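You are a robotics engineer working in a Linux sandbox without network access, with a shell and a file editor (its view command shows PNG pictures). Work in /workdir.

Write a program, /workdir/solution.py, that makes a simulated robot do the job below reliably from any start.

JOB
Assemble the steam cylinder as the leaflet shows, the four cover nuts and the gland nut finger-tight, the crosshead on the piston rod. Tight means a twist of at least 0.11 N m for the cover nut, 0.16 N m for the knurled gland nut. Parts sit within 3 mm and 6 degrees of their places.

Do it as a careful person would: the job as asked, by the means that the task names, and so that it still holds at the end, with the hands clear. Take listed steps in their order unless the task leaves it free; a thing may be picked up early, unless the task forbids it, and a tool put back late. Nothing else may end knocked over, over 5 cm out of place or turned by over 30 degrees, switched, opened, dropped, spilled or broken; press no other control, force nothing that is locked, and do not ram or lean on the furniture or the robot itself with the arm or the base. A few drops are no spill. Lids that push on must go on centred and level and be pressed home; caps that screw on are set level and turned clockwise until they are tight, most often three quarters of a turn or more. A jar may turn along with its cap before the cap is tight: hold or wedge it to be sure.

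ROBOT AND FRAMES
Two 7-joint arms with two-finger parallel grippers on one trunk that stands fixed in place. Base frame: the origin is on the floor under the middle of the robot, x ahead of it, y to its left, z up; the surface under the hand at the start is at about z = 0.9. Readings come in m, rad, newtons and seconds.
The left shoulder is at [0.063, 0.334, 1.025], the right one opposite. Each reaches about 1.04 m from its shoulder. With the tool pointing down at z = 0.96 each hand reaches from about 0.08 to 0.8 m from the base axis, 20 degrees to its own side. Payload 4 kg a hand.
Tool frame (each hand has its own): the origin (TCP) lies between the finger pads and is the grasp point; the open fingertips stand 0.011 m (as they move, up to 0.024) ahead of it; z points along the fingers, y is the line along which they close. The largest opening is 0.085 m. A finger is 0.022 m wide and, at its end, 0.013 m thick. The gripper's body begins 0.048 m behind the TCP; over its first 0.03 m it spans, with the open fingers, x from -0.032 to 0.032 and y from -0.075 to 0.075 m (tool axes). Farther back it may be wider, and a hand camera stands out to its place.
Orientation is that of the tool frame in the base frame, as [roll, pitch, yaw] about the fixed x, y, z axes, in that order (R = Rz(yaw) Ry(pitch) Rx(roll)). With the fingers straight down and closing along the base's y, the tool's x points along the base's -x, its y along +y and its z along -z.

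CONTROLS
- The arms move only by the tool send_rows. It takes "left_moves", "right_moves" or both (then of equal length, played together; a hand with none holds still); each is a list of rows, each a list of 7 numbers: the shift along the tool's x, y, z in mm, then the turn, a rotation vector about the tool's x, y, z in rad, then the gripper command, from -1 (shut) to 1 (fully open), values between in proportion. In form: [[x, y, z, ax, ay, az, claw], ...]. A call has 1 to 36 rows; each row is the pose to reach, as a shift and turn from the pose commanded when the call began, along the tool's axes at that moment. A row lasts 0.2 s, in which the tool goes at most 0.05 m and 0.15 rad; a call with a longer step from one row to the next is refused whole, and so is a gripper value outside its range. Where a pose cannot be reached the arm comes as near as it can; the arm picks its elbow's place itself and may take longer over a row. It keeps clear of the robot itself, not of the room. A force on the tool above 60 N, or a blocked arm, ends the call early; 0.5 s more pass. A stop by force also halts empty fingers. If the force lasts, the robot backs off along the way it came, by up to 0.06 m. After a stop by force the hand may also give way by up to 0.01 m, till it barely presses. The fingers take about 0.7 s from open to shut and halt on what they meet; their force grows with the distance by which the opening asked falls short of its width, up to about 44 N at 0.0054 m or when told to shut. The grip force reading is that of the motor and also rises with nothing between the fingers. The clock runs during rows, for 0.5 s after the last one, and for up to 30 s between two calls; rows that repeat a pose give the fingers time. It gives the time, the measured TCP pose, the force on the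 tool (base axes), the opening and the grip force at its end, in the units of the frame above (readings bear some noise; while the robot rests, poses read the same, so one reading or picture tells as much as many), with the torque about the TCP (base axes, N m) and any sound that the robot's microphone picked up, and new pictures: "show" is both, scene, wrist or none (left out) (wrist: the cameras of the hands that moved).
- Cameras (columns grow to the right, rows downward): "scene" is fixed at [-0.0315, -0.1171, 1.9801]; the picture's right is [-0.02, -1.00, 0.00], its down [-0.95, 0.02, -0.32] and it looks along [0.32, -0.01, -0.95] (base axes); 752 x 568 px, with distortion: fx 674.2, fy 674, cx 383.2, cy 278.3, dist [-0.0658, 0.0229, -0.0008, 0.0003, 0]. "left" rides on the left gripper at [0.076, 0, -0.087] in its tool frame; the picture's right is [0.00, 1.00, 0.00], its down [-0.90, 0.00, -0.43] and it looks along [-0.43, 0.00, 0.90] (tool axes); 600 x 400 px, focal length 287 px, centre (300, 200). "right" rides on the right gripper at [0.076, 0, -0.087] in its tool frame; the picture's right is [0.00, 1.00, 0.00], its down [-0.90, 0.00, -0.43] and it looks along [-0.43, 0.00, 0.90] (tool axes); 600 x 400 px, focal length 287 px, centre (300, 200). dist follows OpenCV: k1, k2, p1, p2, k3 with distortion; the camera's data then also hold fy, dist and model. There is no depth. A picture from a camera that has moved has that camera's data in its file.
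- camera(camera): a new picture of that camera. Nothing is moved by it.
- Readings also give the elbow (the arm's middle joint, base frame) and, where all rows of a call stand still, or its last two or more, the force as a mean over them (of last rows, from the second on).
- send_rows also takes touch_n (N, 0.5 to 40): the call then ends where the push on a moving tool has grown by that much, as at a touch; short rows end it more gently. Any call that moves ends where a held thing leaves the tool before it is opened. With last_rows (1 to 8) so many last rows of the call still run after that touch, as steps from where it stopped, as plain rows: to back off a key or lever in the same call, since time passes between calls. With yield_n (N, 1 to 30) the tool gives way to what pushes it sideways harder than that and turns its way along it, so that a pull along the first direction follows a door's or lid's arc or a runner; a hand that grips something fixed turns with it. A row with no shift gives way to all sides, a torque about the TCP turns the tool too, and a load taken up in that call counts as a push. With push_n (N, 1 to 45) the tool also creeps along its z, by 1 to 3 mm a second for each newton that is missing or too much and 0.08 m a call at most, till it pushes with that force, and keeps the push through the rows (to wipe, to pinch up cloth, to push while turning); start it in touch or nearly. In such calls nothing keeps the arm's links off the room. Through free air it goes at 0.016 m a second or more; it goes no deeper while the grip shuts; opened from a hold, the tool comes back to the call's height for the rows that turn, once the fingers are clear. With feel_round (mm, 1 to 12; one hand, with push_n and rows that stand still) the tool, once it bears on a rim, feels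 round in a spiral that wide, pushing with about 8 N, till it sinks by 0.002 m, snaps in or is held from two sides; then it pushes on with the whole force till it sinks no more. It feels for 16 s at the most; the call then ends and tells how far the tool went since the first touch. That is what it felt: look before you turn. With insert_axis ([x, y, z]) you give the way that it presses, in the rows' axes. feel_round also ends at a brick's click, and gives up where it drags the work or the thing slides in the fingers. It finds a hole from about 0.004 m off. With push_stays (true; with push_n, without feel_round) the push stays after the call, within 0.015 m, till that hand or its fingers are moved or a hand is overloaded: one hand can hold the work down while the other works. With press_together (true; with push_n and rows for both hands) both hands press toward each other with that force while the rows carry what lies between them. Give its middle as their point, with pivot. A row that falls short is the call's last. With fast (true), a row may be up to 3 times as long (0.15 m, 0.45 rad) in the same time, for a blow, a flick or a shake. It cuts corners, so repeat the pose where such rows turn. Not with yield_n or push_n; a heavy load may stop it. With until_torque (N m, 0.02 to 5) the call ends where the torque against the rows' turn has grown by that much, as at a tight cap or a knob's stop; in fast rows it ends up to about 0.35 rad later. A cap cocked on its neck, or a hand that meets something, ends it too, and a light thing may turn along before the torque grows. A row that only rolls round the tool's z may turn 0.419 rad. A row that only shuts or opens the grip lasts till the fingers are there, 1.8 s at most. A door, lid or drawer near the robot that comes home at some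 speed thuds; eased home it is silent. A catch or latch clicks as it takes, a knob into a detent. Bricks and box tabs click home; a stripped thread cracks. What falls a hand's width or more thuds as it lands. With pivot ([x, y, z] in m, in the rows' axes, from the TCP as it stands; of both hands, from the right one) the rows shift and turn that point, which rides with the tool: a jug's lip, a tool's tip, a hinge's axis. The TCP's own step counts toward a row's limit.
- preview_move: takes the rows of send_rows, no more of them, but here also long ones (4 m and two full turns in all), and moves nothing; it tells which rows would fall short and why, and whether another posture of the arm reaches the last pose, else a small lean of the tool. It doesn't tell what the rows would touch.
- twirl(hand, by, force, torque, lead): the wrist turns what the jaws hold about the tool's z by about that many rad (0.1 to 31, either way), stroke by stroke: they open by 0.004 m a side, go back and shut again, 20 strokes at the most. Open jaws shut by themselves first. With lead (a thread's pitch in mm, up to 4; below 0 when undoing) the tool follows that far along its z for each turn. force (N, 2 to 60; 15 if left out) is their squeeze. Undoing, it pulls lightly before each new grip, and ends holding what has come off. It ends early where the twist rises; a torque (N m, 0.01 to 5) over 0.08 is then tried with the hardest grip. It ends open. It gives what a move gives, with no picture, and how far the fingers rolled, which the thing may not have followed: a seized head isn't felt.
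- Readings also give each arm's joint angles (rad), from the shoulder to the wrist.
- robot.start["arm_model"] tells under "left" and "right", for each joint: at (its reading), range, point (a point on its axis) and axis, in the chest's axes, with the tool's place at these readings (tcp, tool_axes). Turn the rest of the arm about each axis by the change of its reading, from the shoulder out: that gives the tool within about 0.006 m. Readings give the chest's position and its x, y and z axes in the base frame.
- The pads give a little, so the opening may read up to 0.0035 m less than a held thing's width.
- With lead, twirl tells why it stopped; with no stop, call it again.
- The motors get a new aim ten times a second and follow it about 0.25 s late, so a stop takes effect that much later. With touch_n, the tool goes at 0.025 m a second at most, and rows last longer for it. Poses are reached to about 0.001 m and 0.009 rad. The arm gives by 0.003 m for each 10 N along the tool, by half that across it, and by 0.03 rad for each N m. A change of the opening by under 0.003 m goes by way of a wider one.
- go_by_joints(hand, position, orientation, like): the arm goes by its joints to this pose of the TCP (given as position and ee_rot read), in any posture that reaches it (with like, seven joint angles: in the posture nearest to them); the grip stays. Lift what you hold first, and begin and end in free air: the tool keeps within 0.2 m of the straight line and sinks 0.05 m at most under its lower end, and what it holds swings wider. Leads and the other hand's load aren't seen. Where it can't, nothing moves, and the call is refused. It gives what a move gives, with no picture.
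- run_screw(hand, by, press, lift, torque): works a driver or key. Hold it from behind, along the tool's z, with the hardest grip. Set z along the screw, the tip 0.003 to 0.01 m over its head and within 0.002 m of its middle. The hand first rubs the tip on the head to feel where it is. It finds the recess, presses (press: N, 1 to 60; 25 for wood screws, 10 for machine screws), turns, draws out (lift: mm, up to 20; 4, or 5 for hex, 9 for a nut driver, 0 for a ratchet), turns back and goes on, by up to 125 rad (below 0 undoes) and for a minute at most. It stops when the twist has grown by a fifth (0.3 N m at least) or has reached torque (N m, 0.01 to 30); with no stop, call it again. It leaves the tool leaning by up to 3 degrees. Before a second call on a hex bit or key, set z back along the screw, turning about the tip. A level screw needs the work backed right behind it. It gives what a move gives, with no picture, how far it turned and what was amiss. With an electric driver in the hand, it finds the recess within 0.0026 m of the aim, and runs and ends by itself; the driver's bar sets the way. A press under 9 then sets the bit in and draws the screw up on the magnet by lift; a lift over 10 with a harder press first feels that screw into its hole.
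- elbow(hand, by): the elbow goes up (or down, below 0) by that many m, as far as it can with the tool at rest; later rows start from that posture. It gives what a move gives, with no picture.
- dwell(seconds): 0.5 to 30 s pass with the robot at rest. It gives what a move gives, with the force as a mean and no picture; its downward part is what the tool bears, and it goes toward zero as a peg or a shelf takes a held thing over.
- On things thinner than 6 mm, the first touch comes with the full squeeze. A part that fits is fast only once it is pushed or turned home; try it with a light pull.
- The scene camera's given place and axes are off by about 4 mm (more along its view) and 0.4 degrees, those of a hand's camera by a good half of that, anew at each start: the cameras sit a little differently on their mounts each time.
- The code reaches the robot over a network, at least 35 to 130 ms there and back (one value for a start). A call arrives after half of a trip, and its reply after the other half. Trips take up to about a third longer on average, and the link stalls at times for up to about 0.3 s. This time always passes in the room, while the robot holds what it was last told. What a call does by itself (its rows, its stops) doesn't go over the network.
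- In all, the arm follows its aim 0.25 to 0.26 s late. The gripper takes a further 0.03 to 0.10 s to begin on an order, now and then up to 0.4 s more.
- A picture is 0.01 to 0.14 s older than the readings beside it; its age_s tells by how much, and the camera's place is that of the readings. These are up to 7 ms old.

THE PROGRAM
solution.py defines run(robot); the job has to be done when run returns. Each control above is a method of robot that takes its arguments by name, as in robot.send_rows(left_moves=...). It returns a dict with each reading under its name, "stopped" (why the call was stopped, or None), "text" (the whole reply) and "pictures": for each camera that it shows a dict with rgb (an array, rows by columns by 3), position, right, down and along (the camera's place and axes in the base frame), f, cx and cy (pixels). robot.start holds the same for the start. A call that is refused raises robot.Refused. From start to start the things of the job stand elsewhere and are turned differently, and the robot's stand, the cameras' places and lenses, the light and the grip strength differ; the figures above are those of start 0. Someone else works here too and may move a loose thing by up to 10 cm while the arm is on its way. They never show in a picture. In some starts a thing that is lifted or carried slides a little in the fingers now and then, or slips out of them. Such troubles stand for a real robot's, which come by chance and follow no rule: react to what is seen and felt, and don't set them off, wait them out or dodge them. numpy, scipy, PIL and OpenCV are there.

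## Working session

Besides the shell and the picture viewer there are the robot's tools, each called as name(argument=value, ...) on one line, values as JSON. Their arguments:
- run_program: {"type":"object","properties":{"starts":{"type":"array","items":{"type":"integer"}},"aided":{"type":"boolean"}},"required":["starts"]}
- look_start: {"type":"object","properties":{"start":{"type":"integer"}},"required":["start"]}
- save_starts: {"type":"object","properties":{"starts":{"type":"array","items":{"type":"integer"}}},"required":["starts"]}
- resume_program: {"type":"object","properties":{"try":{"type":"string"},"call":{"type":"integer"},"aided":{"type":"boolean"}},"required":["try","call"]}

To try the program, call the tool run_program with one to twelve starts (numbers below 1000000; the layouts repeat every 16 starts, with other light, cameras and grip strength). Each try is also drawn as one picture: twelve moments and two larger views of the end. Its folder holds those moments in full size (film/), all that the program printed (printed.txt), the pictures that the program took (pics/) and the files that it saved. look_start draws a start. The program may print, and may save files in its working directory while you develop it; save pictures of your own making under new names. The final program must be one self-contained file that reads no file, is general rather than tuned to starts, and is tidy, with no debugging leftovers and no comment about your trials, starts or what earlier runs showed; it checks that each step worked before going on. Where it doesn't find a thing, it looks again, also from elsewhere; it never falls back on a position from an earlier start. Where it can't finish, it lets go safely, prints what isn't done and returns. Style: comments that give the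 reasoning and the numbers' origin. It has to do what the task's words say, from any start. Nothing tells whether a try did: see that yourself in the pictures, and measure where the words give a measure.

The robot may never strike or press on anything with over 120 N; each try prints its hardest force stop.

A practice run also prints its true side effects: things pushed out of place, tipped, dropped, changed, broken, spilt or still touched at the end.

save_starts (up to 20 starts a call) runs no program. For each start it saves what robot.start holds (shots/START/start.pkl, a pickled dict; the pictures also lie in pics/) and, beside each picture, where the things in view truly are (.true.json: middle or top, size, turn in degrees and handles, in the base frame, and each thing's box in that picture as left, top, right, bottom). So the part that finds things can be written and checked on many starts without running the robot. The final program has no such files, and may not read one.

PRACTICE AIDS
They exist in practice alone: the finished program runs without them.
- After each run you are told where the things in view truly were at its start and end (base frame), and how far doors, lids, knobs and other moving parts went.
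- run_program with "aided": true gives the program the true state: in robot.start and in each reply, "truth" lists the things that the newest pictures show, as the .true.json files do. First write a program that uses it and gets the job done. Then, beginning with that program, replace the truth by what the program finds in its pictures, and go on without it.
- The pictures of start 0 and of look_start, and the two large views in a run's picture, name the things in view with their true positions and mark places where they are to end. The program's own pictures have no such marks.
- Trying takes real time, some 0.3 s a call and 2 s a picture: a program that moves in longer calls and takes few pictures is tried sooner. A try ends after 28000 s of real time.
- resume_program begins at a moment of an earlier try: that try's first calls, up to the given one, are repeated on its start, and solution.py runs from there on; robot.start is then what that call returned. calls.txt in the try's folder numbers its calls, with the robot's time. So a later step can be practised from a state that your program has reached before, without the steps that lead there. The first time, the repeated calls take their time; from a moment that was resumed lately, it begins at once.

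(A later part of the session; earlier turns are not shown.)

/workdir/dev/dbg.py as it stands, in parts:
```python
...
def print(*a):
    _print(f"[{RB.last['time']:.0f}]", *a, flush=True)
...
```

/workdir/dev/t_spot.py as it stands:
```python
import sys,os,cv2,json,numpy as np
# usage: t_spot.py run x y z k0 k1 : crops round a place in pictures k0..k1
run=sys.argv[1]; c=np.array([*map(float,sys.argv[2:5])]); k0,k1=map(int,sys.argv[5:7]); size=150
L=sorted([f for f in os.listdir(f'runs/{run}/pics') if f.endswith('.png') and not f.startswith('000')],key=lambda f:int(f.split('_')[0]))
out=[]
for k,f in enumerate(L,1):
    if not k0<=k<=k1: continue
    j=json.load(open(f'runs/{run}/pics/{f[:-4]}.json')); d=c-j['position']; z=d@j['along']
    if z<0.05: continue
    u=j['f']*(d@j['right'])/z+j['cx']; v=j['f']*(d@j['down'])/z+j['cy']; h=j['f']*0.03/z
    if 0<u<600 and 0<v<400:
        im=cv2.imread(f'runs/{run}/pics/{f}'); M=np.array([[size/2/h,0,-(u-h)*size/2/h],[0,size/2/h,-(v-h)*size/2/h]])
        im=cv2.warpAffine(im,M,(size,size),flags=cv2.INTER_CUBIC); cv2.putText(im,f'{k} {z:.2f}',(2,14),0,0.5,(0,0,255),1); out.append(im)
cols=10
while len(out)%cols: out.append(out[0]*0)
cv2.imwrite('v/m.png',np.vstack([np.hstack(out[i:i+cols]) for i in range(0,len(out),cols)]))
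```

```bash
cd /workdir && sed -n 420,900p solution.py
```

```text
class Lens:
    """How a camera is said to sit on its hand, and by how much that is wrong."""

    def __init__(self, picture, tool):
        self.mount = np.linalg.inv(tool) @ given_pose(picture)
        self.error = np.eye(4)


class View:
    """A picture from a hand camera, with the places and directions of its edges."""

    def __init__(self, picture, lens, opening):
        self.lens, self.opening = lens, opening
        self.given = given_pose(picture)
        self.tool = self.given @ np.linalg.inv(lens.mount)
        self.focal = picture["f"]
        self.centre = np.array([picture["cx"], picture["cy"]]) - 0.5    # pixel 0 spans 0 to 1
        self.free = np.ones(picture["rgb"].shape[:2], np.uint8)         # not behind the fingers
        for piece in finger_pieces(opening):
            corners = carried(self.tool @ piece.frame, lattice(*[(-h, h) for h in piece.half]))
            cv2.fillConvexPoly(self.free, cv2.convexHull(self.project(corners).astype(np.int32)), 0)
        self.free = cv2.erode(self.free, np.ones((7, 7)), borderValue=0)
        # Logarithms make a contrast the same in light and shade. The two colour differences
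        # count double: grey steel on pale wood differs in little else.
        red, green, blue = np.log(picture["rgb"].astype(np.float32) + 8).transpose(2, 0, 1)
        tones = [(red + green + blue) / 3, 2 * (red - blue), 2 * green - red - blue]
        self._tones = np.dstack([cv2.GaussianBlur(tone, (0, 0), blur) * 4000     # as small integers
                                 for tone, blur in zip(tones, (0.6, 1.1, 1.1))]).astype(np.int16)
        self._evidence = {}

    @property
    def camera(self):
        return self.given @ self.lens.error

    @property
    def eye(self):
        return self.camera[:3, 3]

    def project(self, points):
        points = within(self.camera, points)
        return points[..., :2] / np.maximum(points[..., 2:], 0.01) * self.focal + self.centre

    def on_plane(self, pixels, height):
        camera = self.camera
        rays = np.c_[(pixels - self.centre) / self.focal, np.ones(len(pixels))] @ camera[:3, :3].T
        return camera[:3, 3] + rays * (height - camera[2, 3]) / rays[:, 2:]

    def shows(self, points):
        """Whether points are in the picture and not behind a finger. The camera lies in the plane
        midway between the fingers, so they cannot hide what is between them."""
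        pixels = self.project(points)
        inside = (np.abs(pixels - self.centre) < self.centre - 3).all(-1)
        pixels = (pixels * inside[..., None]).round().astype(int)
        between = np.abs(within(self.tool, points)[..., 1]) < self.opening / 2 - MM
        return inside & ((self.free[pixels[..., 1], pixels[..., 0]] > 0) | between)

    def sharpness(self, point):
        """Pixels to the square mm: the weight of this view against others."""
        return np.float32(self.focal * MM / length(point - self.eye)) ** 2

    def sample(self, pixels):
        """The three tones at these pixels."""
        return cv2.remap(self._tones, pixels.astype(np.float32), None, cv2.INTER_CUBIC,
                         borderMode=cv2.BORDER_REPLICATE) / np.float32(4000)

    def evidence(self, slack):
        """For each direction and pixel, from 0 to 255: is there such an edge within `slack` px?"""
        if slack not in self._evidence:
            tones = self._tones / np.float32(4000)
            dx, dy = (cv2.Sobel(tones, -1, *order, scale=1 / 8) for order in ((1, 0), (0, 1)))
            double = ((dx + 1j * dy) ** 2).sum(-1)      # twice the angle, so that signs drop out
            size, angle = np.sqrt(np.abs(double)), np.angle(double) / 2
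            grid = np.mgrid[:size.shape[0], :size.shape[1]][::-1].astype(np.float32)
            step = np.stack([np.cos(angle), np.sin(angle)])
            crest = np.all([size >= cv2.remap(size, *(grid + way * step), cv2.INTER_LINEAR)
                            for way in (-1, 1)], 0)
            strength = edge_strength(size) * crest * self.free * np.float32(255)
            sides = np.cos(2 * angle), np.sin(2 * angle)
            maps = []
            for double in np.arange(EDGE_BINS, dtype=np.float32) * np.float32(2 * np.pi / EDGE_BINS):
                near = strength * np.maximum(sides[0] * np.cos(double) + sides[1] * np.sin(double), 0) ** 2
                for _ in range(slack):
                    near = np.maximum(near, cv2.dilate(near, np.ones((3, 3))) * 0.6 ** (1 / slack))
                maps.append(near)
            # In clutter, such as print, there are edges of all directions: they prove little.
            self._evidence[slack] = np.maximum(maps - 0.6 * np.mean(maps, 0), 0).astype(np.uint8)
        return self._evidence[slack]

    def edge_normals(self, points, tangents):
        pixels = self.project(points)
        along = unit(self.project(points + MM * tangents) - pixels)
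        return pixels, along[..., ::-1] * (1, -1)

    def nearest_edges(self, pixels, normals, slack):
        """How far along its normal each pixel is from a like edge, and how sure that edge is."""
        steps = np.arange(-2 * slack - 1, 2 * slack + 1.1, 0.5)
        lines = pixels[:, None] + normals[:, None] * steps[:, None]
        sideways = normals[:, None, ::-1] * (0.75, -0.75)
        left, right = np.split(self.sample(np.vstack([lines + sideways, lines - sideways])), 2)
        across = length((left + right)[:, 2:] - (left + right)[:, :-2]) / 2
        along = length(left - right)[:, 1:-1] / 1.5
        before, size, after = across[:, :-2], across[:, 1:-1], across[:, 2:]
        crest = (size >= before) & (size > after)
        offsets = steps[2:-2] + 0.25 * crest * (after - before) / (2 * size - before - after + 1e-9)
        sure = (crest * edge_strength(np.maximum(size - along[:, 1:-1], 0))
                * np.exp(-0.5 * (offsets / slack) ** 2))
        best = np.arange(len(pixels)), sure.argmax(1)
        return offsets[best], sure[best]

    def plan(self, grid):
        """The grain of the bench at the points of a grid, and where the picture shows it."""
        pixels = self.project(grid).astype(np.float32)
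        grey = self.sample(pixels)[..., 0]
        shown = cv2.remap(self.free, pixels, None, cv2.INTER_NEAREST)
        return cv2.GaussianBlur(grey, (0, 0), 0.8) - cv2.GaussianBlur(grey, (0, 0), 4), shown


def edge_strength(step):
    """From 0 to 1. Wood grain changes a tone by up to 0.02 a pixel, a part's edge by 0.05 or more."""
    return step ** 2 / (step ** 2 + np.float32(0.04) ** 2)


def grain_matches(views, bench, slack):
    """Spots of the bench's grain seen in two views: rows of the views' numbers and the pixels."""
    middle = np.mean([view.on_plane(view.centre[None], bench.height)[0] for view in views], 0)
    grid = (middle + lattice(spread(0.3, MM), spread(0.36, MM), 0)).reshape(601, 721, 3)
    half, rim = 14, 14 + slack
    plans = [view.plan(grid) for view in views]
    shown = [cv2.erode(plan[1], np.ones((2 * rim + 1,) * 2), borderValue=0) for plan in plans]
    matches = []
    for first, (grain, _) in enumerate(plans):
        corners = cv2.goodFeaturesToTrack(np.clip(grain, -0.06, 0.06), 120, 0.02, half,
                                          mask=shown[first], blockSize=15)
        if corners is None:
            continue
        columns, rows = corners[:, 0].astype(int).T
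        bare = bench.distance(grid[rows, columns] + 0.02 * Z) > 0.019
        for row, column, second in ((*spot, second) for spot in zip(rows[bare], columns[bare])
                                    for second in range(len(views)) if second != first):
            if not shown[second][row, column]:
                continue
            likeness = cv2.matchTemplate(
                plans[second][0][row - rim:row + rim + 1, column - rim:column + rim + 1],
                grain[row - half:row + half + 1, column - half:column + half + 1], cv2.TM_CCOEFF_NORMED)
            peak = np.array(np.unravel_index(likeness.argmax(), likeness.shape))
            if likeness.max() < 0.8 or peak.min() == 0 or peak.max() == 2 * slack:
                continue
            top = likeness[peak[0] - 1:peak[0] + 2, peak[1] - 1:peak[1] + 2]
            slope = np.array([top[2, 1] - top[0, 1], top[1, 2] - top[1, 0]]) / 2
            skew = (top[2, 2] + top[0, 0] - top[0, 2] - top[2, 0]) / 4
            bend = np.array([[np.diff(top[:, 1], 2)[0], skew], [skew, np.diff(top[1], 2)[0]]])
            if np.linalg.eigvalsh(bend).max() < -0.02:      # a peak, not a ridge along the grain
                shift = np.r_[peak - slack - np.linalg.solve(bend, slope), 0] * MM
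                matches.append([first, second, *views[first].project(grid[row, column]),
                                *views[second].project(grid[row, column] + shift)])
    return np.array(matches).reshape(-1, 6)


def calibrate(views, bench):
    """Find the error of a camera's mount: the one with which all its views agree on the bench.
    Tells whether they then agree to 0.5 mm."""
    lens, error = views[0].lens, np.zeros(6)
    for slack in (9, 3):
        matches = grain_matches(views, bench, slack)

        def misfits(error):
            lens.error = pose(error[:3] * MM, turn(error[3:] * MM))
            spots = np.zeros((2, len(matches), 3))
            for end, (number, view) in itertools.product((0, 1), enumerate(views)):
                own = matches[:, end] == number
                spots[end, own] = view.on_plane(matches[own, 2 + 2 * end:4 + 2 * end], bench.height)
            # The brief gives the error's size, about 2 mm and 4 mrad; that steadies a poor fit.
            return np.r_[(spots[0] - spots[1])[:, :2].ravel() / MM, error * 0.03]

        result = least_squares(misfits, error, loss="cauchy", f_scale=0.3)
        error = result.x
        misfits(error)
    return len(matches) > 40 and np.median(np.abs(result.fun)) < 0.5


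# ----------------------------------------------------------------------- fitting to pictures

# How far a thing may be from where it is expected: x, y, z (m) and the turns about them (rad).
RESTING = np.array([5 * MM, 5 * MM, 0.1 * MM, 0.001, 0.001, 0.3])
LEANING = np.array([5 * MM, 5 * MM, 2 * MM, 0.3, 0.3, 0.3])
CAUGHT = np.array([5 * MM, 5 * MM, 5 * MM, 0.3, 0.3, 0.3])
# A score is the share of a model's edges that the pictures bear out. The thing itself mostly scores
# 0.5 to 0.9; knots and pegs stay under 0.4. A faint fit will do just where the thing is expected.
FAINT, LIKELY, CLEAR, CERTAIN = 0.32, 0.41, 0.5, 0.58


def support(shape, normals, sure):
    """The score in one view, from how sure each edge point is (rows) in each of some fits (columns).
    It is taken across the direction in which it is least, so that a straight edge of something else
    counts for nothing. Fixtures and the piston, which may show in part, are scored by all edges alike."""
    if shape.half.max() > 0.07:
        return sure.mean(-2, np.float32)
    weights = (heading(np.arange(6) * 30 * DEG)[:, :2] @ np.swapaxes(normals, -1, -2)) ** 2
    weights /= weights.sum(-1, keepdims=True) + 0.01
    return (weights.astype(np.float32) @ sure.astype(np.float32)).min(-2)


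def upright(shape, step):
    """The ways in which a shape may stand, about `step` (rad) apart."""
    return np.array([turn(yaw * Z) @ turn(flip * np.pi * X) for flip in range(1 + shape.flips)
                     for yaw in np.arange(0, max(shape.period, step) - 1e-6, step)])


def leaning(shape, fineness):
    """The ways in which it may lean or lie, on a face or a corner; toward more sides the longer it is."""
    bearings = fineness * max(6, int(shape.half[2] / (3 * MM)))
    yaws = np.linspace(0, shape.period, 2 if shape.reach < 0.05 else 8, endpoint=False)
    return np.array([turn(heading(bearing) * tilt) @ turn((bearing + yaw) * Z)
                     for tilt in shape.tilts for yaw in np.unique(yaws)
                     for bearing in np.arange(bearings) * 2 * np.pi / bearings])


def tumbled(shape, step):
    """All the ways in which it may be turned, about `step` (rad) apart."""
    def round_to(end, step):
        return np.linspace(0, end, max(1, int(np.ceil(end / step))), endpoint=False)

    most = np.pi / 2 * (1 + shape.flips)
    return np.array([turn(heading(bearing) * tilt) @ turn(yaw * Z) for tilt in [*round_to(most, step), most]
                     for bearing in round_to(2 * np.pi, step / (np.sin(tilt) + 1e-6))
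                     for yaw in round_to(shape.period, step)])


def rough_scores(shape, rotations, places, views, bench, slack):
    """How well the shape, resting on each place in each attitude, fits the edges in the views.
    The places lie close together, so that one outline serves for them all."""
    lift = shape.depth(rotations)[:, None] * Z
    total, weight = np.zeros((2, len(rotations), len(places)), np.float32)
    for view in views:
        shown = np.arange(len(places))
        if shape.reach < 0.1:               # a large thing may show in part though its middle does not
            tops = places + 1.5 * lift.mean(0)
            shown = np.flatnonzero(view.shows(tops))
            if len(shown):
                _, cells, cell = np.unique(np.round(tops[shown] / 0.012) @ (1, 1e3, 1e6), True, True)
                shown = shown[~bench.hides(tops[shown[cells]], view.eye)[cell]]
        if not len(shown):
            continue
        middle, camera = places[shown].mean(0) + lift, view.camera
        sights = np.einsum("ai,aij->aj", unit(view.eye - middle), rotations)
        outlines = np.array([shape.rough_outline(sight) for sight in sights])
        points, tangents = np.einsum("aij,akmj->kami", rotations, outlines)
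        normals = view.edge_normals(points + middle[:, None], tangents)[1]
        bins = np.round(np.arctan2(normals[..., 1], normals[..., 0]) / np.pi * EDGE_BINS) % EDGE_BINS
        offsets = ((points + lift[:, None]) @ camera[:3, :3]).astype(np.float32)[:, :, None]
        anchors = within(camera, places[shown]).astype(np.float32)
        x, y, z = (offsets[..., axis] + anchors[:, axis].copy() for axis in range(3))
        scale = np.float32(view.focal) / np.maximum(z, 0.05)
        (rows, columns), sharpness = view.free.shape, view.sharpness(middle[0])
        pixels = (np.clip(y * scale + np.float32(rows / 2), 0, rows - 1).astype(np.int32) * columns
                  + np.clip(x * scale + np.float32(columns / 2), 0, columns - 1).astype(np.int32))
        evidence = view.evidence(2 ** np.searchsorted([1.5, 3, 6], slack * np.sqrt(sharpness) / MM))
        total[:, shown] += sharpness / 255 * support(
            shape, normals, evidence.take(pixels + bins.astype(np.int32)[..., None] * rows * columns))
        share = view.free.take(pixels).mean(1, np.float32)
        weight[:, shown] += sharpness * (share if shape.reach > 0.1 else np.sqrt(share))
    return total / (weight + 0.15)          # what is hardly seen at all scores low


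def peaks(shape, rotations, places, views, bench, step):
    """Of places that lie `step` apart, those where the shape fits best, in that order."""
    scores = np.zeros(len(places))
    tiles = np.floor(places / 0.11) @ (1, 1e3, 0)
    for tile in (tiles == tile for tile in np.unique(tiles)):
        for some in np.array_split(rotations, 1 + len(rotations) * tile.sum() // 100000):   # to save memory
            scores[tile] = np.maximum(scores[tile], rough_scores(
                shape, some, places[tile], views, bench, 0.6 * step).max(0))
    while scores.max(initial=0) > 0.05:
        place = places[scores.argmax()]
        scores[length(places - place) < min(shape.reach, 0.03)] = 0
        yield place


def refine(thing, views, bench, leeway, slack=2 * MM, axes=np.eye(3)):
    """The thing, moved until its edges lie on those in the views, with its score.
    `leeway` counts along and about `axes`; edges are looked for up to about `slack` away."""
    body = carried(thing.frame, thing.shape.skin[::7])
    shares = {view: view.shows(body).mean() for view in views}
    sights = []
    for view in sorted(views, key=lambda view: -view.sharpness(thing.middle) * shares[view])[:6]:
        if shares[view] > 0:
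            points, tangents = thing.shape.outline(within(thing.frame, view.eye))
            shown = view.shows(carried(thing.frame, points))
            shown[shown] = ~bench.hides(carried(thing.frame, points[shown]), view.eye, but=[thing])
            if shown.mean() > 0.15:
                sights.append((view, points[shown], tangents[shown],
                               view.sharpness(thing.middle) * shown.mean()))
    thing, moved = Thing(thing.shape, thing.frame), np.zeros(6)
    for reach in (slack, slack, (slack + MM) / 3, 0.0, 0.0):
        normal, right, total = np.diag(leeway ** -2.0), -moved / leeway ** 2, 0.0
        for view, points, tangents, worth in sights:
            points = carried(thing.frame, points)
            pixels, normals = view.edge_normals(points, tangents @ thing.frame[:3, :3].T)
            scale = view.focal / within(view.camera, points)[:, 2].mean()
            offsets, sure = view.nearest_edges(pixels, normals, max(1, int(np.ceil(reach * scale))))
            pull = ((view.project(points + MM * axes.T[:, None]) - pixels) * normals).sum(-1).T / MM
            slopes = np.c_[pull, np.cross((points - thing.middle) @ axes, pull)]
            normal += slopes.T * sure @ slopes
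            right += slopes.T * sure @ offsets
            total += worth * support(thing.shape, normals, sure[:, None])[0]
        change = np.linalg.solve(normal, right)
        moved += change
        rotation = turn(axes @ change[3:]) @ thing.frame[:3, :3]
        thing.frame = pose(thing.middle + axes @ change[:3] - rotation @ thing.shape.middle, rotation)
    thing.shown = sum(sight[3] for sight in sights)
    thing.score = total / (thing.shown + 0.15)
    return thing


def fit(shape, rotations, places, views, bench, leeway, slack=2 * MM):
    """The shape on the best of these close places, in the best of these attitudes, refined."""
    scores = np.vstack([rough_scores(shape, some, places, views, bench, 0.6 * slack)
                        for some in np.array_split(rotations, 1 + len(rotations) * len(places) // 100000)])
    attitude, place = np.unravel_index(scores.argmax(), scores.shape)
    rotation = rotations[attitude]
    frame = pose(places[place] + shape.depth(rotation) * Z - rotation @ shape.middle, rotation)
    return refine(Thing(shape, frame), views, bench, leeway, slack)


def fit_near(shape, place, half, views, bench):
    """The best fit within `half` of a place: standing, or else leaning if that is clearly better."""
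    places = place + lattice(spread(half, max(MM, half / 8)), spread(half, max(MM, half / 8)), 0)
    thing = fit(shape, upright(shape, min(10 * DEG, 6 * MM / shape.reach)), places, views, bench, RESTING)
    if thing.score > CERTAIN or not len(shape.tilts):
        return thing
    half = max(half, min(shape.reach / 2, 0.02))
    levels = np.unique(bench.ground(place + lattice(*[spread(shape.reach, shape.reach)] * 2, 0))[:, 2])
    levels = levels[np.abs(levels - place[2]) < 0.02]       # it may lean from a lower level on to a higher
    places = place * (1, 1, 0) + lattice(spread(half, half / 5), spread(half, half / 5), levels)
    tipped = fit(shape, leaning(shape, 2), places, views, bench, LEANING)
    return tipped if tipped.score > thing.score + 0.05 else thing


def fits_aloft(shape, tower, step, views, bench):
    """Fits of a shape that has fallen on the top of `tower` and may be caught there in any way."""
    half, angle = 0.06 + 0.6 * shape.reach, 1.5 * step / shape.half.max()
    places = lattice(spread(half, step), spread(half, step), np.arange(0.1 - 1.1 * shape.reach, 0.16, step))
    places = carried(tower.frame, places[length(places[:, :2]) < half])
    gaps = bench.distance(places)
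    places = places[(gaps > -shape.half[0] / 2) & (gaps < min(0.7 * shape.reach, 0.02))]
    rims = np.vstack([points for piece in shape.solids for points, _ in piece.edges])
    coarse, fine, things = tumbled(shape, angle), tumbled(shape, angle / 2), []
    for place in itertools.islice(peaks(shape, coarse, places, views, bench, step), 30):
        axis = coarse[rough_scores(shape, coarse, place[None], views, bench, 0.6 * step).argmax(), :, 2]
        thing = fit(shape, fine[fine[:, :, 2] @ axis > np.cos(angle)],
                    place + lattice(*[spread(step, step / 2)] * 3), views, bench, CAUGHT, step / 2)
        things.append(refine(thing, views, bench, CAUGHT))
        # Studs and holes lend edges to any fit up here; and one that lies in a fitted part is that part.
        things[-1].score -= 0.1 + (np.mean(bench.distance(carried(things[-1].frame, rims)) < MM) > 0.6)
    return sorted(things, key=lambda thing: -thing.score)


def face_tones(part, views, bench):
    """The middling brightness and redness (as in View) of a flat ring's face; NaN if it does not show."""
    radius = (part.shape.solids[0].half[0] + part.shape.holes[0].half[0]) / 2
    face = carried(part.frame, radius * heading(np.arange(12) * 30 * DEG) + part.shape.height * Z)
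    tones = np.concatenate([view.sample(view.project(face)[None])[
        0, view.shows(face) & ~bench.hides(face, view.eye, [part]), :2] for view in views])
    return np.median(tones, 0) if len(tones) else np.full(2, np.nan)


def is_copper(part, views, bench):
    """On copper, red is over twice blue; on the steel flange, shaped like the gasket, they are equal."""
    return face_tones(part, views, bench)[1] > 2 * np.log(1.5)


def by_colour(part, views, bench):
    """The part's shape: the bronze bush and a black packing ring differ in little but colour. Glare
    makes the bronze paler but brighter; weighed thus, it measures 3.5 to 4.2 and the packing 2 to 3.2."""
    if part.shape not in (BUSH, RING):
        return part.shape
    bronze = face_tones(part, views, bench) @ (0.6, 1)
    return part.shape if np.isnan(bronze) else BUSH if bronze > 3.35 else RING


def searches(shape, middle, half, views, bench, tower):
    """Series of fits, the most promising first: of the shape standing, then leaning, then aloft."""
    step = np.clip(shape.reach / 6, 2 * MM, 6 * MM)
    for rotations, step in ((upright(shape, 30 * DEG), step), (leaning(shape, 1), 1.7 * step)):
        places = bench.vacant(middle, half, step)
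        if shape is GASKET:                 # it may lie on the rails of its stand, which it hides
            places = np.vstack([places, places + STAND.height * Z])
        if len(rotations):
            yield (fit_near(shape, place, step, views, bench)
                   for place in peaks(shape, rotations, places, views, bench, step))
    if tower:
        yield fits_aloft(shape, tower, step, views, bench)


def find(shape, count, middle, half, views, bench, least=LIKELY, tower=None):
    """Look for up to `count` things of a shape within `half` (x, y) of a place, and on top of a `tower`;
    add them to the bench. A search for packing rings also turns up the neck bush."""
    def distinct(things):
        kept = []
        for thing in sorted(things, key=lambda thing: -thing.score):
            if all(other.distance(thing.middle) > 4.5 * MM for other in kept):
                kept.append(thing)
        return kept[:count]

    found = []
    for thing in itertools.chain.from_iterable(itertools.islice(fits, 3 + 3 * count) for fits in
                                               searches(shape, middle, half, views, bench, tower)):
        thing.score -= bench.doubt(thing.middle)
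        if thing.score > least and (shape is not GASKET or is_copper(thing, views, bench)):
            found = distinct(found + [thing])
        if len(found) == count and found[-1].score > max(CERTAIN - LIKELY + least, least):
            break
    for thing in found:
        thing.shape = by_colour(thing, views, bench)
    bench.things += found
    return found


# --------------------------------------------------------------------------------------- arms

CAMERA_PLACE = np.array([0.076, 0, -0.087])     # in the tool frame, from the brief
CAMERA_SLANT = np.arcsin(0.43)                  # between its view and the fingers
WIDE_OPEN = 0.085
HIGH = BENCH_HEIGHT + 0.32      # fingertips above the tallest thing, the 265 mm leaflet


class Arm:
    """One arm with its gripper and camera. `aim` is the commanded pose, `tool` the measured one."""

    def __init__(self, robot, side, bench):
        self.robot, self.side, self.bench = robot, side, bench
        self.sign = 1 if side == "left" else -1     # the right arm's joints 1, 5, 7 count backwards
        model = robot.start["arm_model"][side]
        chest = np.array(robot.start["chest position"])
        base, shoulder, _, elbow, _, wrist, _ = np.array(model["point"]) + chest
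        self.shoulder = np.r_[base[:2], shoulder[2]]
        self.upper, self.fore = length(elbow - shoulder), length(wrist - elbow)
        self.hand = length(model["tcp"] + chest - wrist)
        self.limits = np.array(model["range"])[:, 1]
        self.held = None                            # the part in the fingers, placed in the tool frame
        self.pinch = self.held_width = self.source = None       # how it was taken, and from where
        self.cant = 0.0                             # how far the hand is leaned over to carry it
        self.poked = False                          # a fingertip may have been in a small part's hole
        self._read(robot.start)
        self.aim, self.opening = self.tool, WIDE_OPEN
        self.lens = Lens(robot.start["pictures"][side], self.tool)

    def _read(self, reply):
        def own(name):
            return np.array(reply[f"{self.side}_{name}"])
        self.tool = pose(own("position"), Rotation.from_euler("xyz", own("ee_rot")).as_matrix())
        self.torque, self.squeeze = own("torque"), float(own("grip_force"))
        self.width, self.angles, self.elbow = float(own("gripper_width")), own("joint angles"), own("elbow")
        self.stopped = reply["stopped"]

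    def joints(self, frames):
        """Joint angles for tool poses with the elbow straight up, and whether each is in reach.
        With the elbow up, no link but the hand comes down among the things on the bench."""
        frames = np.asarray(frames)
        wrist = frames[..., :3, 3] - self.hand * frames[..., :3, 2] - self.shoulder
        span, bearing = length(wrist), np.arctan2(wrist[..., 1], wrist[..., 0])
        bend = np.arccos(np.clip((span ** 2 - self.upper ** 2 - self.fore ** 2)
                                 / (2 * self.upper * self.fore), -1, 1))
        lift = np.arccos(wrist[..., 2] / span) - np.arctan2(self.fore * np.sin(bend),
                                                            self.upper + self.fore * np.cos(bend))
        forearm = Rotation.from_euler("ZY", np.stack([bearing, lift + bend], -1)).as_matrix()
        rest = np.swapaxes(forearm, -1, -2) @ frames[..., :3, :3]
        twist = np.arctan2(rest[..., 1, 2], rest[..., 0, 2])
        nod = np.arccos(np.clip(rest[..., 2, 2], -1, 1))
        roll = np.arctan2(-rest[..., 2, 1], rest[..., 2, 0])
        # Margins to the joints' stops, to the stretched arm and to the straight wrist: near any
        # of them the arm swings its elbow out to keep up.
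        fine = ((bend > 0.4) & (bend < self.limits[3] - 0.08) & (np.abs(twist) < 1.5) & (nod > 0.3)
                & (nod < self.limits[5] - 0.04) & (np.abs(roll) < self.limits[6] - 0.2))
        return np.stack([-self.sign * bearing, lift, 0 * lift, bend, self.sign * twist, nod,
                         self.sign * roll], -1), fine

    def reaches(self, frames):
        return self.joints(frames)[1]

    def roll_of(self, frames):
```

```bash
cd /workdir && python3 dev/t_spot.py 047_start406 0.297 -0.317 0.904 1 278 && python3 -c "
import cv2; print(cv2.imread('v/m.png').shape)"
```

```text
(900, 1500, 3)
```

View /workdir/v/m.png

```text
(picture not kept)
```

```bash
cd /workdir && sed -n 1380,1680p solution.py
```

```text
class Station:
    """What is known of the bench, and the means to take parts from it and to set them down."""

    def __init__(self, robot):
        self.bench = Bench()
        self.left, self.right = self.arms = [Arm(robot, side, self.bench) for side in ("left", "right")]
        self.cylinder = self.leaflet = None
        self.fitted = []            # the parts that are on the cylinder
        self.tries = 0              # how often the present step has failed
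        self.chance = np.random.default_rng(0)

    def loose(self, shape=None):
        return [thing for thing in self.bench.things
                if thing.shape in PARTS and thing not in self.fitted and shape in (None, thing.shape)]

    def missing(self, shape):
        return PARTS[shape] - sum(thing.shape is shape for thing in self.bench.things)

    def use(self, arm):
        """Only one arm is over the bench at a time."""
        (self.right if arm is self.left else self.left).park()
        return arm

    def go(self, arm, goal):
        if not arm.travel(goal):
            raise Trouble(f"there is no clear way for the {arm.side} arm")

    # ---- looking

    def survey(self):
        """Find the fixtures, calibrate both cameras and find the parts."""
        self.find_fixtures()
        views, shift = [], -0.02 * (self.tries % 3)
        for arm in self.arms:
            own = self.tour(arm, shift)
            if not calibrate(own, self.bench):
                own += self.tour(arm, shift + 0.04)
                if not calibrate(own, self.bench):
                    raise Trouble(f"the {arm.side} camera's views of the bench do not agree")
            # The hand that does the fitting is the one to measure the cylinder.
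            if arm is self.left:
                self.measure(self.cylinder, own)
            views += own
        self.measure(self.leaflet, views)
        # The board is of the same wood as the bench, so that only some of its edges show.
        find(BOARD, 1, self.place(-0.1, -0.24), (0.1, 0.1), views, self.bench, least=0.3)
        self.take_stock(views, self.place(*WORK_AREA[0]), WORK_AREA[1])

    def place(self, x, y, z=0.0):
        return carried(self.cylinder.frame, np.array([x, y, z]))

    def measure(self, fixture, views):
        """Take a fixture's pose anew, now that the cameras are calibrated: the first look is good to 6 mm."""
        self.bench.things.remove(fixture)
        guesses = [shifted(fixture.frame, shift) for shift in lattice(*[spread(6 * MM, 6 * MM)] * 2, 0)]
        fits = [refine(Thing(fixture.shape, guess), views, self.bench, RESTING, 4 * MM) for guess in guesses]
        seen = refine(max(fits, key=lambda seen: seen.score), views, self.bench, RESTING)
        self.bench.things.append(fixture)
        if seen.score < LIKELY:
            raise Trouble(f"the {fixture.shape.name} does not look as it should")
        fixture.frame = seen.frame

    def find_fixtures(self):
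        """Look from high up, where nothing can be hit, till cylinder and leaflet are seen.
        The cameras are not yet calibrated, which lowers the scores."""
        self.bench.things, views = [], []
        for arm in self.arms[::-1]:
            arm.lens.error = np.eye(4)
            arm.unfold()
        for x, y, yaw, least in ((0.27, 0.25, 0.15, 0.44), (0.3, 0.2, 0.7, 0.41),
                                 (0.36, 0.3, 0.3, 0.38), (0.27, 0.3, 1.2, 0.34)):
            for arm in self.arms:
                arm.travel(pose((x, arm.sign * y, HIGH), turn(arm.sign * yaw * Z) @ FINGERS_DOWN))
                views.append(arm.look())
            cylinder = find(CYLINDER, 1, np.array([0.45, 0.1, 0]), (0.2, 0.3), views, self.bench, least)
            if cylinder:
                # The leaflet stands to its right. Its long edges would also fit one column of its print
                # farther along, 0.1 m, so the search is widened only when it has failed.
                self.cylinder, half = cylinder[0], 0.04 * (1 + self.tries // 2)
                leaflet = find(LEAFLET, 1, self.place(0.1, -0.36), (half, half), views, self.bench, least)
                if leaflet:
                    self.leaflet = leaflet[0]
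                    self.bench.things += [Thing(shape, self.cylinder.frame) for shape in BYSTANDERS]
                    return
            self.bench.things = []
        raise Trouble("the cylinder and its leaflet are not to be seen")

    def tour(self, arm, shift=0.0):
        """Pictures of this arm's side of the bench; a `shift` gives other viewpoints."""
        self.use(arm)
        views = [arm.look_at(self.place(x + shift, y + shift), azimuth * DEG + 10 * shift, distance,
                             slant * DEG) for x, y, azimuth, slant, distance in TOURS[arm.side]]
        return [view for view in views if view]

    def take_stock(self, views, middle, half):
        """Within `half` (x, y) of a place, check the known parts and look for all that are missing."""
        def inside(thing, margin=0.0):
            return (np.abs(thing.middle - middle)[:2] < np.add(half, margin)).all()

        for part in filter(inside, self.loose()):
            seen = refine(part, views, self.bench, RESTING if is_upright(part) else LEANING)
            if seen.shown > 0.8 and seen.score < max(part.score - 0.15, FAINT):
                self.bench.things.remove(part)
            elif seen.score > LIKELY:
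                part.shape = by_colour(part, views, self.bench)
        tower = self.cylinder if inside(self.cylinder, 0.05) else None
        for shape in PARTS:
            count = self.missing(shape) + (self.missing(BUSH) if shape is RING else 0)
            if count > 0 and shape is not BUSH:
                for part in find(shape, count, middle, half, views, self.bench, tower=tower):
                    under = shifted(pose(part.frame[:3, 3]), -STAND.height * Z)
                    if (shape is GASKET and abs(under[2, 3] - self.bench.height) < 2 * MM
                            and all(thing.shape is not STAND for thing in self.bench.things)):
                        self.bench.things.append(Thing(STAND, under))

    def look_round(self, place, distance=0.33):
        """Find anew what lies near a place: a part may be moved by 0.1 m, or roll as far."""
        arm = self.use(self.left if place[1] > -0.1 else self.right)
        doubted = [part for part in self.loose() if length(part.middle - place) < 0.005]
        place = place * (1, 1, 0) + self.bench.height * Z
        views = [arm.look_at(place, azimuth, distance, 20 * DEG) for azimuth in np.arange(4) * np.pi / 2]
        for part in doubted:
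            self.bench.things.remove(part)
        self.take_stock([view for view in views if view], place, (0.14, 0.14))

    def look_everywhere(self, shift=0.0):
        """Search the whole bench. A polished face that mirrors the wood has weak edges, so for
        a part that is still missing the two best faint fits are looked at from close by."""
        views = self.tour(self.left, shift) + self.tour(self.right, shift)
        area = self.place(*WORK_AREA[0]), np.add(WORK_AREA[1], abs(shift))
        self.take_stock(views, *area)
        for shape in PARTS:
            faint = find(shape, 2, *area, views, self.bench, FAINT) if self.missing(shape) > 0 else []
            for part in faint:
                self.bench.things.remove(part)
            for part in faint:
                if self.missing(shape) > 0:
                    self.look_round(part.middle, 0.2 + 1.5 * shape.reach)

    def locate(self, shape):
        """The loose part of this kind that lies nearest to the cylinder; those in doubt come last."""
        for shift in (0.0, 0.04, -0.04, 0.02):
            if not self.loose(shape):
                print(f"looking over the whole bench for a {shape.name}")
                self.look_everywhere(shift)
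        if not self.loose(shape):
            raise Hopeless(f"no {shape.name} is to be seen")
        return min(self.loose(shape), key=lambda part: (part.score < CLEAR,
                                                        length(part.middle - self.cylinder.middle)))

    def sight(self, arm, part):
        """Look at a part that the hand is over and note where it is. Gives how far it has moved."""
        views, before = [arm.look()], Thing(part.shape, part.frame)
        seen = refine(part, views, self.bench, RESTING if is_upright(part) else PROPPED)
        # The flange may come between camera and fingertips; so near the lens, 1 mm of it hides much.
        body, spare = carried(part.frame, part.shape.skin[::5]), 4 * DEG * (seen.score < CLEAR)
        if self.bench.hides(body, views[0].eye, [part], spare).mean() > 0.4:
            return 0.0
        if seen.score < CERTAIN and is_upright(part):
            self.bench.things.remove(part)
            places = part.frame[:3, 3] + lattice(spread(0.015, 1.5 * MM), spread(0.015, 1.5 * MM), 0)
            other = fit(part.shape, upright(part.shape, min(10 * DEG, 6 * MM / part.shape.reach)),
                        places, views, self.bench, RESTING)
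            self.bench.things.append(part)
            seen = other if other.score > seen.score + 0.05 else seen
        if seen.score < (FAINT if length(seen.middle - part.middle) < 2 * MM else LIKELY):
            self.bench.blanks.append(part.middle)
            raise Trouble(f"the {part.shape.name} is not where it was", part.middle)
        part.frame, part.score = seen.frame, seen.score
        part.shape = by_colour(part, views, self.bench)
        if part.shape is not before.shape:
            return np.inf
        if not part.shape.period:   # a round part has no turn of its own
            part.frame = pointed(pose(seen.frame[:3, 3], before.frame[:3, :3]), seen.frame[:3, 2])
        return length(carried(part.frame, part.shape.skin) - carried(before.frame, part.shape.skin)).max()

    def sight_held(self, arm, leeway):
        """See how the part sits in the hand that is to fit it. False if it does not show, or is tipped."""
        arm.check_hold()
        view, shape, options = arm.look(), arm.held.shape, []
        for shift in np.array([0, 3, -3, 6, -6])[:, None] * MM * np.eye(3)[leeway[:3].argmax()]:
            options.append(refine(Thing(shape, view.tool @ shifted(arm.held.frame, shift)), [view],
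                                  self.bench, leeway, axes=view.tool[:3, :3]))
        seen = max(options, key=lambda seen: seen.score)
        held = np.linalg.inv(view.tool) @ seen.frame
        if seen.score < FAINT or np.pi - lean_of(held) > 7 * DEG:
            return False
        # The turn of a small part is known better from the pads on its faces than from a picture.
        # So is its lean, unless a large part has plainly swung between the pads.
        turned = held if shape in (GASKET, COVER) else arm.held.frame
        swung = shape.reach > 0.05 and np.pi - lean_of(held) > 1.5 * DEG
        arm.held = Thing(shape, pointed(pose(held[:3, 3], turned[:3, :3]), held[:3, 2] if swung else -Z))
        return True

    # ---- handling

    def take(self, part, grasp):
        """Take the part and lift it. False if it turns out to lie so differently that the grasp
        has to be planned anew."""
        arm, pinch, name = self.use(grasp.arm), grasp.pinch, part.shape.name
        grip = np.linalg.inv(part.frame) @ grasp.tool       # the grasp follows the part as it is seen
        arm.opening = pinch.opening
        self.go(arm, backed(grasp.tool, HOVER))
        if self.sight(arm, part) > 4 * MM:
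            return False
        try:
            if not arm.line(backed(part.frame @ grip, 0.014), step=5 * MM, touch_n=6):
                raise Trouble(f"the hand met something on its way to the {name}", part.middle)
            if self.sight(arm, part) > 4 * MM:
                return False
            tool = part.frame @ grip
            arm.line(backed(tool, 0.012))
            arm.poked = part.shape.reach < 0.02
            # Heights read up to 1.5 mm wrong, so go 2 mm deeper unless the fingertips touch.
            if arm.touch(tool[:3, 2] * 0.014, 4):
                if within(tool, arm.tool[:3, 3])[2] < -3 * MM:
                    raise Trouble(f"the fingers could not get round the {name}", part.middle)
                arm.line(backed(arm.aim, 1.2 * MM))
            arm.grip(0.0)
            # The pads give by up to 3.5 mm; a nut may be held across its flats or its corners.
            if not -3.5 * MM < arm.width - pinch.width < (2 * MM if grasp.square else 5 * MM):
                width = arm.width
                self.bench.blanks += [part.middle] * (width < 5 * MM)
                arm.grip(pinch.opening)
                raise Trouble(f"the fingers shut to {width / MM:.0f} mm on the {name}", part.middle)
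            # Closing has centred the part between the pads; along them it stays where it was.
            off = within(arm.tool, carried(tool, 0.02 * Z)) - 0.02 * Z
            arm.held = Thing(part.shape, shifted(np.linalg.inv(grip), off * (1, 0, 1)))
            arm.pinch, arm.held_width, arm.source, arm.poked = pinch, arm.width, part, False
            self.bench.things.remove(part)
            if grasp.square:
                self.sight_held(arm, GRIPPED)
        except Trouble:
            self.bench.mishaps.append(grasp.tool)
            raise
        finally:
            if not arm.held:
                arm.withdraw(HOVER - max(0, -within(part.frame @ grip, arm.aim[:3, 3])[2]))
        self.lift(arm)
        arm.check_hold()
        return True

    def lift(self, arm):
        """Raise the part just taken. The pads' friction bears 0.55 of the grip force, so a weak grip
        hardly holds the 11 N cover: leaned by 30 degrees, the lower finger takes an eighth off that load."""
        if arm.source.middle[2] > self.bench.height + 0.08:         # it may hang on a stud or the rod
            return arm.shift(0.06 * Z, step=5 * MM, touch_n=20)
        if arm.held.shape is COVER and (arm.squeeze < 23 or self.tries > 2):
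            inward = np.sign(within(arm.aim, arm.shoulder)[1])      # the wrist goes toward the shoulder
            for arm.cant in inward * np.array([30, -30, 20, -20]) * DEG:
                # It is first tipped on its rim, 62 mm from its middle, and only then lifted off.
                way = [arm.canted(backed(arm.aim, rise)) for rise in (0.031, 0.045, HOVER)]
                if arm.reaches(way).all() and self.bench.clearance(way[1:], arm.cloud()).min() > 3 * MM:
                    return arm.line(way[0]) and arm.line(way[-1], step=5 * MM)
            arm.cant = 0.0
        arm.withdraw(HOVER)

    def spots(self, arm, shape):
        """Clear places on the bench for a part that this arm brings, the best first."""
        if shape is GASKET:                     # from the flat bench it could not be picked up again
            yield from (thing.frame[:3, 3] + STAND.height * Z
                        for thing in self.bench.things if thing.shape is STAND)
        elif (shape.reach > 0.05 and is_upright(arm.source)
              and arm.source.frame[2, 3] < self.bench.height + 0.02):
            yield arm.source.frame[:3, 3]       # a large part is best put back where it was
        cell = 5 * MM
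        xs, ys = np.arange(BENCH_FRONT, 0.2, cell), np.arange(-0.55, 0.35, cell)
        places = self.place(0, 0) + lattice(xs, ys, 0)
        free = (self.bench.distance(places + 2.5 * MM * Z) > 2 * MM).reshape(len(xs), len(ys))
        free[0] = False
        room = cv2.distanceTransform(free.astype(np.uint8), cv2.DIST_L2, 5).ravel() * cell
        edge = places[:, 0] - places[0, 0]
        # Room round it counts most; then a short way, the left hand's own side, and being far
        # enough from the bench's edge for a dropped part to stay on it.
        worth = (np.minimum(room, shape.reach + 0.04) - 0.04 * length(places - arm.tool[:3, 3])
                 - 0.1 * np.maximum(0.05 - places[:, 1], 0) - (places[:, 1] < -CROSSING) / 10
                 + 0.2 * np.minimum(edge, 0.1))
        # Close to the cylinder the hand has no room, and behind it on the right the leaflet is in the way.
        x, y, _ = (places - self.cylinder.middle).T
        worth[(np.hypot(x, y) < 0.135) | ((x > 0) & (y < 0.1))] = -1
        worth[(room < shape.half[0] + cell) | (edge < 0.045) | (arm.sign * places[:, 1] < -CROSSING)] = -1
        while worth.max() > -1:
            place = places[worth.argmax()]
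            worth[length(places - place) < 0.025] = -1
            yield place

    def laid(self, arm, place, yaw, righting):
        """The tool pose that puts the held part on a place. If `righting`, that is upright, or so near
        to it that the part rights itself or at least comes off its head; otherwise it is as it lay."""
        held, steepest = arm.held, STEEPEST - DEG
        tool = spun(yaw) @ np.linalg.inv(held.frame)
        short = np.pi - lean_of(tool) - steepest
        if not righting or (short > held.shape.rights and lean_of(arm.source.frame) < 110 * DEG):
            tool = spun(yaw) @ arm.source.frame @ np.linalg.inv(held.frame)
        elif short > 0:
            tool = pointed(tool, unit(tool[:3, 2] * (1, 1, 0)) * np.sin(steepest) - Z * np.cos(steepest))
        points = np.vstack([hand_points(arm.pinch.opening, arm.held_width)[:, :3],
                            carried(held.frame, held.shape.skin)])
        return shifted(tool, place - np.r_[carried(tool, held.middle)[:2], carried(tool, points)[:, 2].min()])
```

```bash
cd /workdir && cat dev/t_col.py; echo ------; cat dev/t_col2.py; echo -----; cat dev/stock.py; echo ----; ls shots | tr '\n' ' '; echo; ls runs | tr '\n' ' '; nproc; free -g
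```

```text
exec(open('/workdir/dev/stock.py').read())
import re,glob
rows=[]
def stats(part,view,b):
    radius=(part.shape.solids[0].half[0]+part.shape.holes[0].half[0])/2
    face=carried(part.frame,radius*heading(np.arange(12)*30*DEG)+part.shape.height*Z)
    ok=view.shows(face)&~b.hides(face,view.eye,[part])
    if ok.sum()<8: return None
    t=np.median(view.sample(view.project(face)[None])[0,ok],0)
    px=view.project(face[ok]).round().astype(int); rgb=np.median(view.rgb[px[:,1],px[:,0]],0)
    return t[0],t[1],rgb,length(view.eye-part.middle),np.median(np.log(view.rgb[::8,::8].astype(float)+8))
for run in sorted(glob.glob('runs/03[06]_*')+glob.glob('runs/021_*')):
    log=open(run+'/log.txt').read(); m=re.search(r'survey \[ *([\d.-]+) +([\d.-]+) +([\d.-]+) *\]',log)
    if not m or not os.path.isdir(run+'/pics'): continue
    C=np.array([float(x) for x in m.groups()])*MM
    L=sorted([f for f in os.listdir(run+'/pics') if f.endswith('.png') and not f.startswith('000')],key=lambda f:int(f.split('_')[0]))
    def view(k,op):
        f=L[k-1]; d=json.load(open(f'{run}/pics/{f[:-4]}.json')); d=d.get('camera',d); d['rgb']=cv2.imread(f'{run}/pics/{f}')[:,:,::-1].copy()
        lens=Lens.__new__(Lens); lens.error=np.eye(4); lens.mount=pose(CAMERA_PLACE,np.array([[0,1,0],[-.903,0,-.43],[-.43,0,.903]]).T)
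        v=View(d,lens,op); v.rgb=d['rgb']; return v
    b=Bench()
    for m in re.finditer(r'sight (bush|ring)\[(-?\d+), (-?\d+), (-?\d+)\] ([\d.]+) pic (\d+) moved (\S+) true-est \[ *(\S+) +(\S+)',log):
        kind=m[1]
        if abs(float(m[8]))+abs(float(m[9]))>20: kind='bush' if kind=='ring' else 'ring'
        if float(m[5])<.6: continue
        p=C+np.array([int(m[2]),int(m[3]),int(m[4])-4])*MM; v=view(int(m[6]),.033)
        s=fit(RING,upright(RING,1),p+lattice(spread(.006,.0015),spread(.006,.0015),0),[v],b,RESTING)
        st=stats(s,v,b)
        if st and s.score>.6: rows.append((kind,run[5:],int(m[6]))+st)
for n in range(16):
    V,C,T,lens=load(n); b=station(n,C)
    for t in (T.values() if isinstance(T,dict) else T):
        if t['name'] in('neck bush','packing ring') and t['tilt']<3:
            sh=SH[t['name']]; p=Thing(sh,pose(np.array(t['centre'])-sh.middle))
            for k,v in enumerate(V):
                st=stats(p,v,b)
                if st: rows.append((t['name'].split()[1],f'd{n}',k)+st)
pickle.dump(rows,open('v/col.pkl','wb'))
------
import pickle,numpy as np,cv2
R=pickle.load(open('/workdir/v/col.pkl','rb')); print(len(R))
im=np.full((600,1200,3),255,np.uint8)
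for r in R:
    c=(0,0,255) if r[0]=='bush' else (0,0,0); close=r[6]<.22
    cv2.circle(im,(int((r[3]-2.5)/3.2*600),int(550-r[4]/2.6*500)),3 if close else 1,c,-1)
    cv2.circle(im,(600+int((r[3]-r[7]+2)/3.2*600),int(550-r[4]/2.6*500)),3 if close else 1,c,-1)
y=int(550-.81/2.6*500); cv2.line(im,(0,y),(1200,y),(0,160,0)); cv2.line(im,(600,0),(600,600),(0,0,0))
for v in (3,3.5,4,4.5,5,5.5): cv2.putText(im,str(v),(int((v-2.5)/3.2*600),595),0,.4,(255,0,0))
for v in (-1.5,-1,-.5,0,.5,1): cv2.putText(im,str(v),(600+int((v+2)/3.2*600),595),0,.4,(255,0,0))
cv2.imwrite('/workdir/v/m.png',im)
-----
exec(open('/workdir/dev/t_plan.py').read().split("\nif __name__")[0])
def stock(run,k,n=None):
    d=pickle.load(open(f'/workdir/runs/{run}/stock{k}.pkl','rb'))
    n=int(run.split('start')[1])%16
    j=job_of(n); names=dict(ALL); names.update({s.name:s for s in BYSTANDERS})
    j.bench.things[:]=[Thing(names[nm],f) for nm,f,_ in d['things']]; j.fitted=[t for t,x in zip(j.bench.things,d['things']) if x[2]]
    j.cylinder=j.bench.things[0] if j.bench.things[0].shape is CYLINDER else [t for t in j.bench.things if t.shape is CYLINDER][0]
    for a in j.arms: a.lens.mount,a.lens.error=d['lens'][a.side]
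    V=[]
    for raw,side,op,pic,truth in d['views']:
        raw=dict(raw,rgb=cv2.imdecode(raw['rgb'],1)); v=View(raw,(j.left if side=='left' else j.right).lens,op); v.rgb,v.truth,v.n=raw['rgb'],truth,pic; V.append(v)
    return j,V,d['args']
import json
def survey_views(run,j):
    L=sorted([f for f in os.listdir(f'runs/{run}/pics') if f.endswith('.png') and not f.startswith('000')],key=lambda f:int(f.split('_')[0]))
    V=[]
    for f in L[2:15]:
        d=json.load(open(f'runs/{run}/pics/{f[:-4]}.json')); d=d.get('camera',d); d['rgb']=cv2.imread(f'runs/{run}/pics/{f}')[:,:,::-1].copy()
        v=View(d,(j.left if 'left' in f else j.right).lens,.0853); v.rgb=d['rgb']; V.append(v)
    return V
def truths(V):
    return list({(t['name'],tuple(t['centre'])):t for v in V for t in v.truth if t['name'] in SH}.values())
def dumps(run): return sorted(int(f[5:-4]) for f in os.listdir('runs/'+run) if f.startswith('stock'))
----
0 1 10 11 12 13 14 15 16 17 18 2 3 35 4 5 6 7 8 9 
002_start0 003_start0 004_start0 005_start0 006_start0 007_start0 008_start0 009_start0 010_start0 010_start1 011_start0 012_start0 012_start1 012_start2 012_start3 013_start0 013_start2 014_start1 014_start3 014_start4 014_start5 014_start6 014_start7 014_start8 015_start10 015_start11 015_start12 015_start13 015_start14 015_start15 015_start9 017_start15 018_start3 019_start1 019_start8 020_start0 020_start11 020_start12 020_start13 020_start15 020_start2 020_start4 020_start6 020_start7 020_start9 021_start0 021_start10 021_start11 021_start12 021_start13 021_start15 021_start2 021_start3 021_start4 021_start5 021_start6 021_start9 022_start2 023_start101 023_start102 023_start103 023_start104 023_start105 023_start13 023_start15 023_start2 024_start0 025_start0 026_start11 026_start13 026_start2 026_start9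 027_start200 027_start201 027_start202 027_start203 028_start204 029_start200 030_start205 030_start207 030_start209 030_start210 030_start213 030_start217 030_start219 030_start220 031_start210 032_start205 033_start221 033_start228 034_start225 034_start227 035_start225 035_start231 036_start224 036_start226 036_start229 036_start230 036_start232 036_start234 036_start235 036_start237 036_start238 036_start243 036_start244 036_start247 037_start234 038_start234 039_start234 040_start234 041_start234 042_start234 043_start234 043_start243 043_start250 043_start251 043_start252 043_start253 043_start254 043_start255 043_start256 043_start257 043_start258 043_start259 044_start253 044_start255 044_start257 044_start258 045_start300 045_start301 045_start302 045_start303 045_start304 045_start305 045_start306 045_start307 045_start308 045_start309 045_start310 045_start311 046_start312 046_start313 046_start314 046_start315 046_start317 046_start322 046_start333 046_start338 047_start400 047_start401 047_start402 047_start403 047_start404 047_start405 047_start406 047_start407 047_start412 047_start413 047_start414 047_start415 2
               total        used        free      shared  buff/cache   available
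Mem:               3           0           3           0           0           3
Swap:              0           0           0
```

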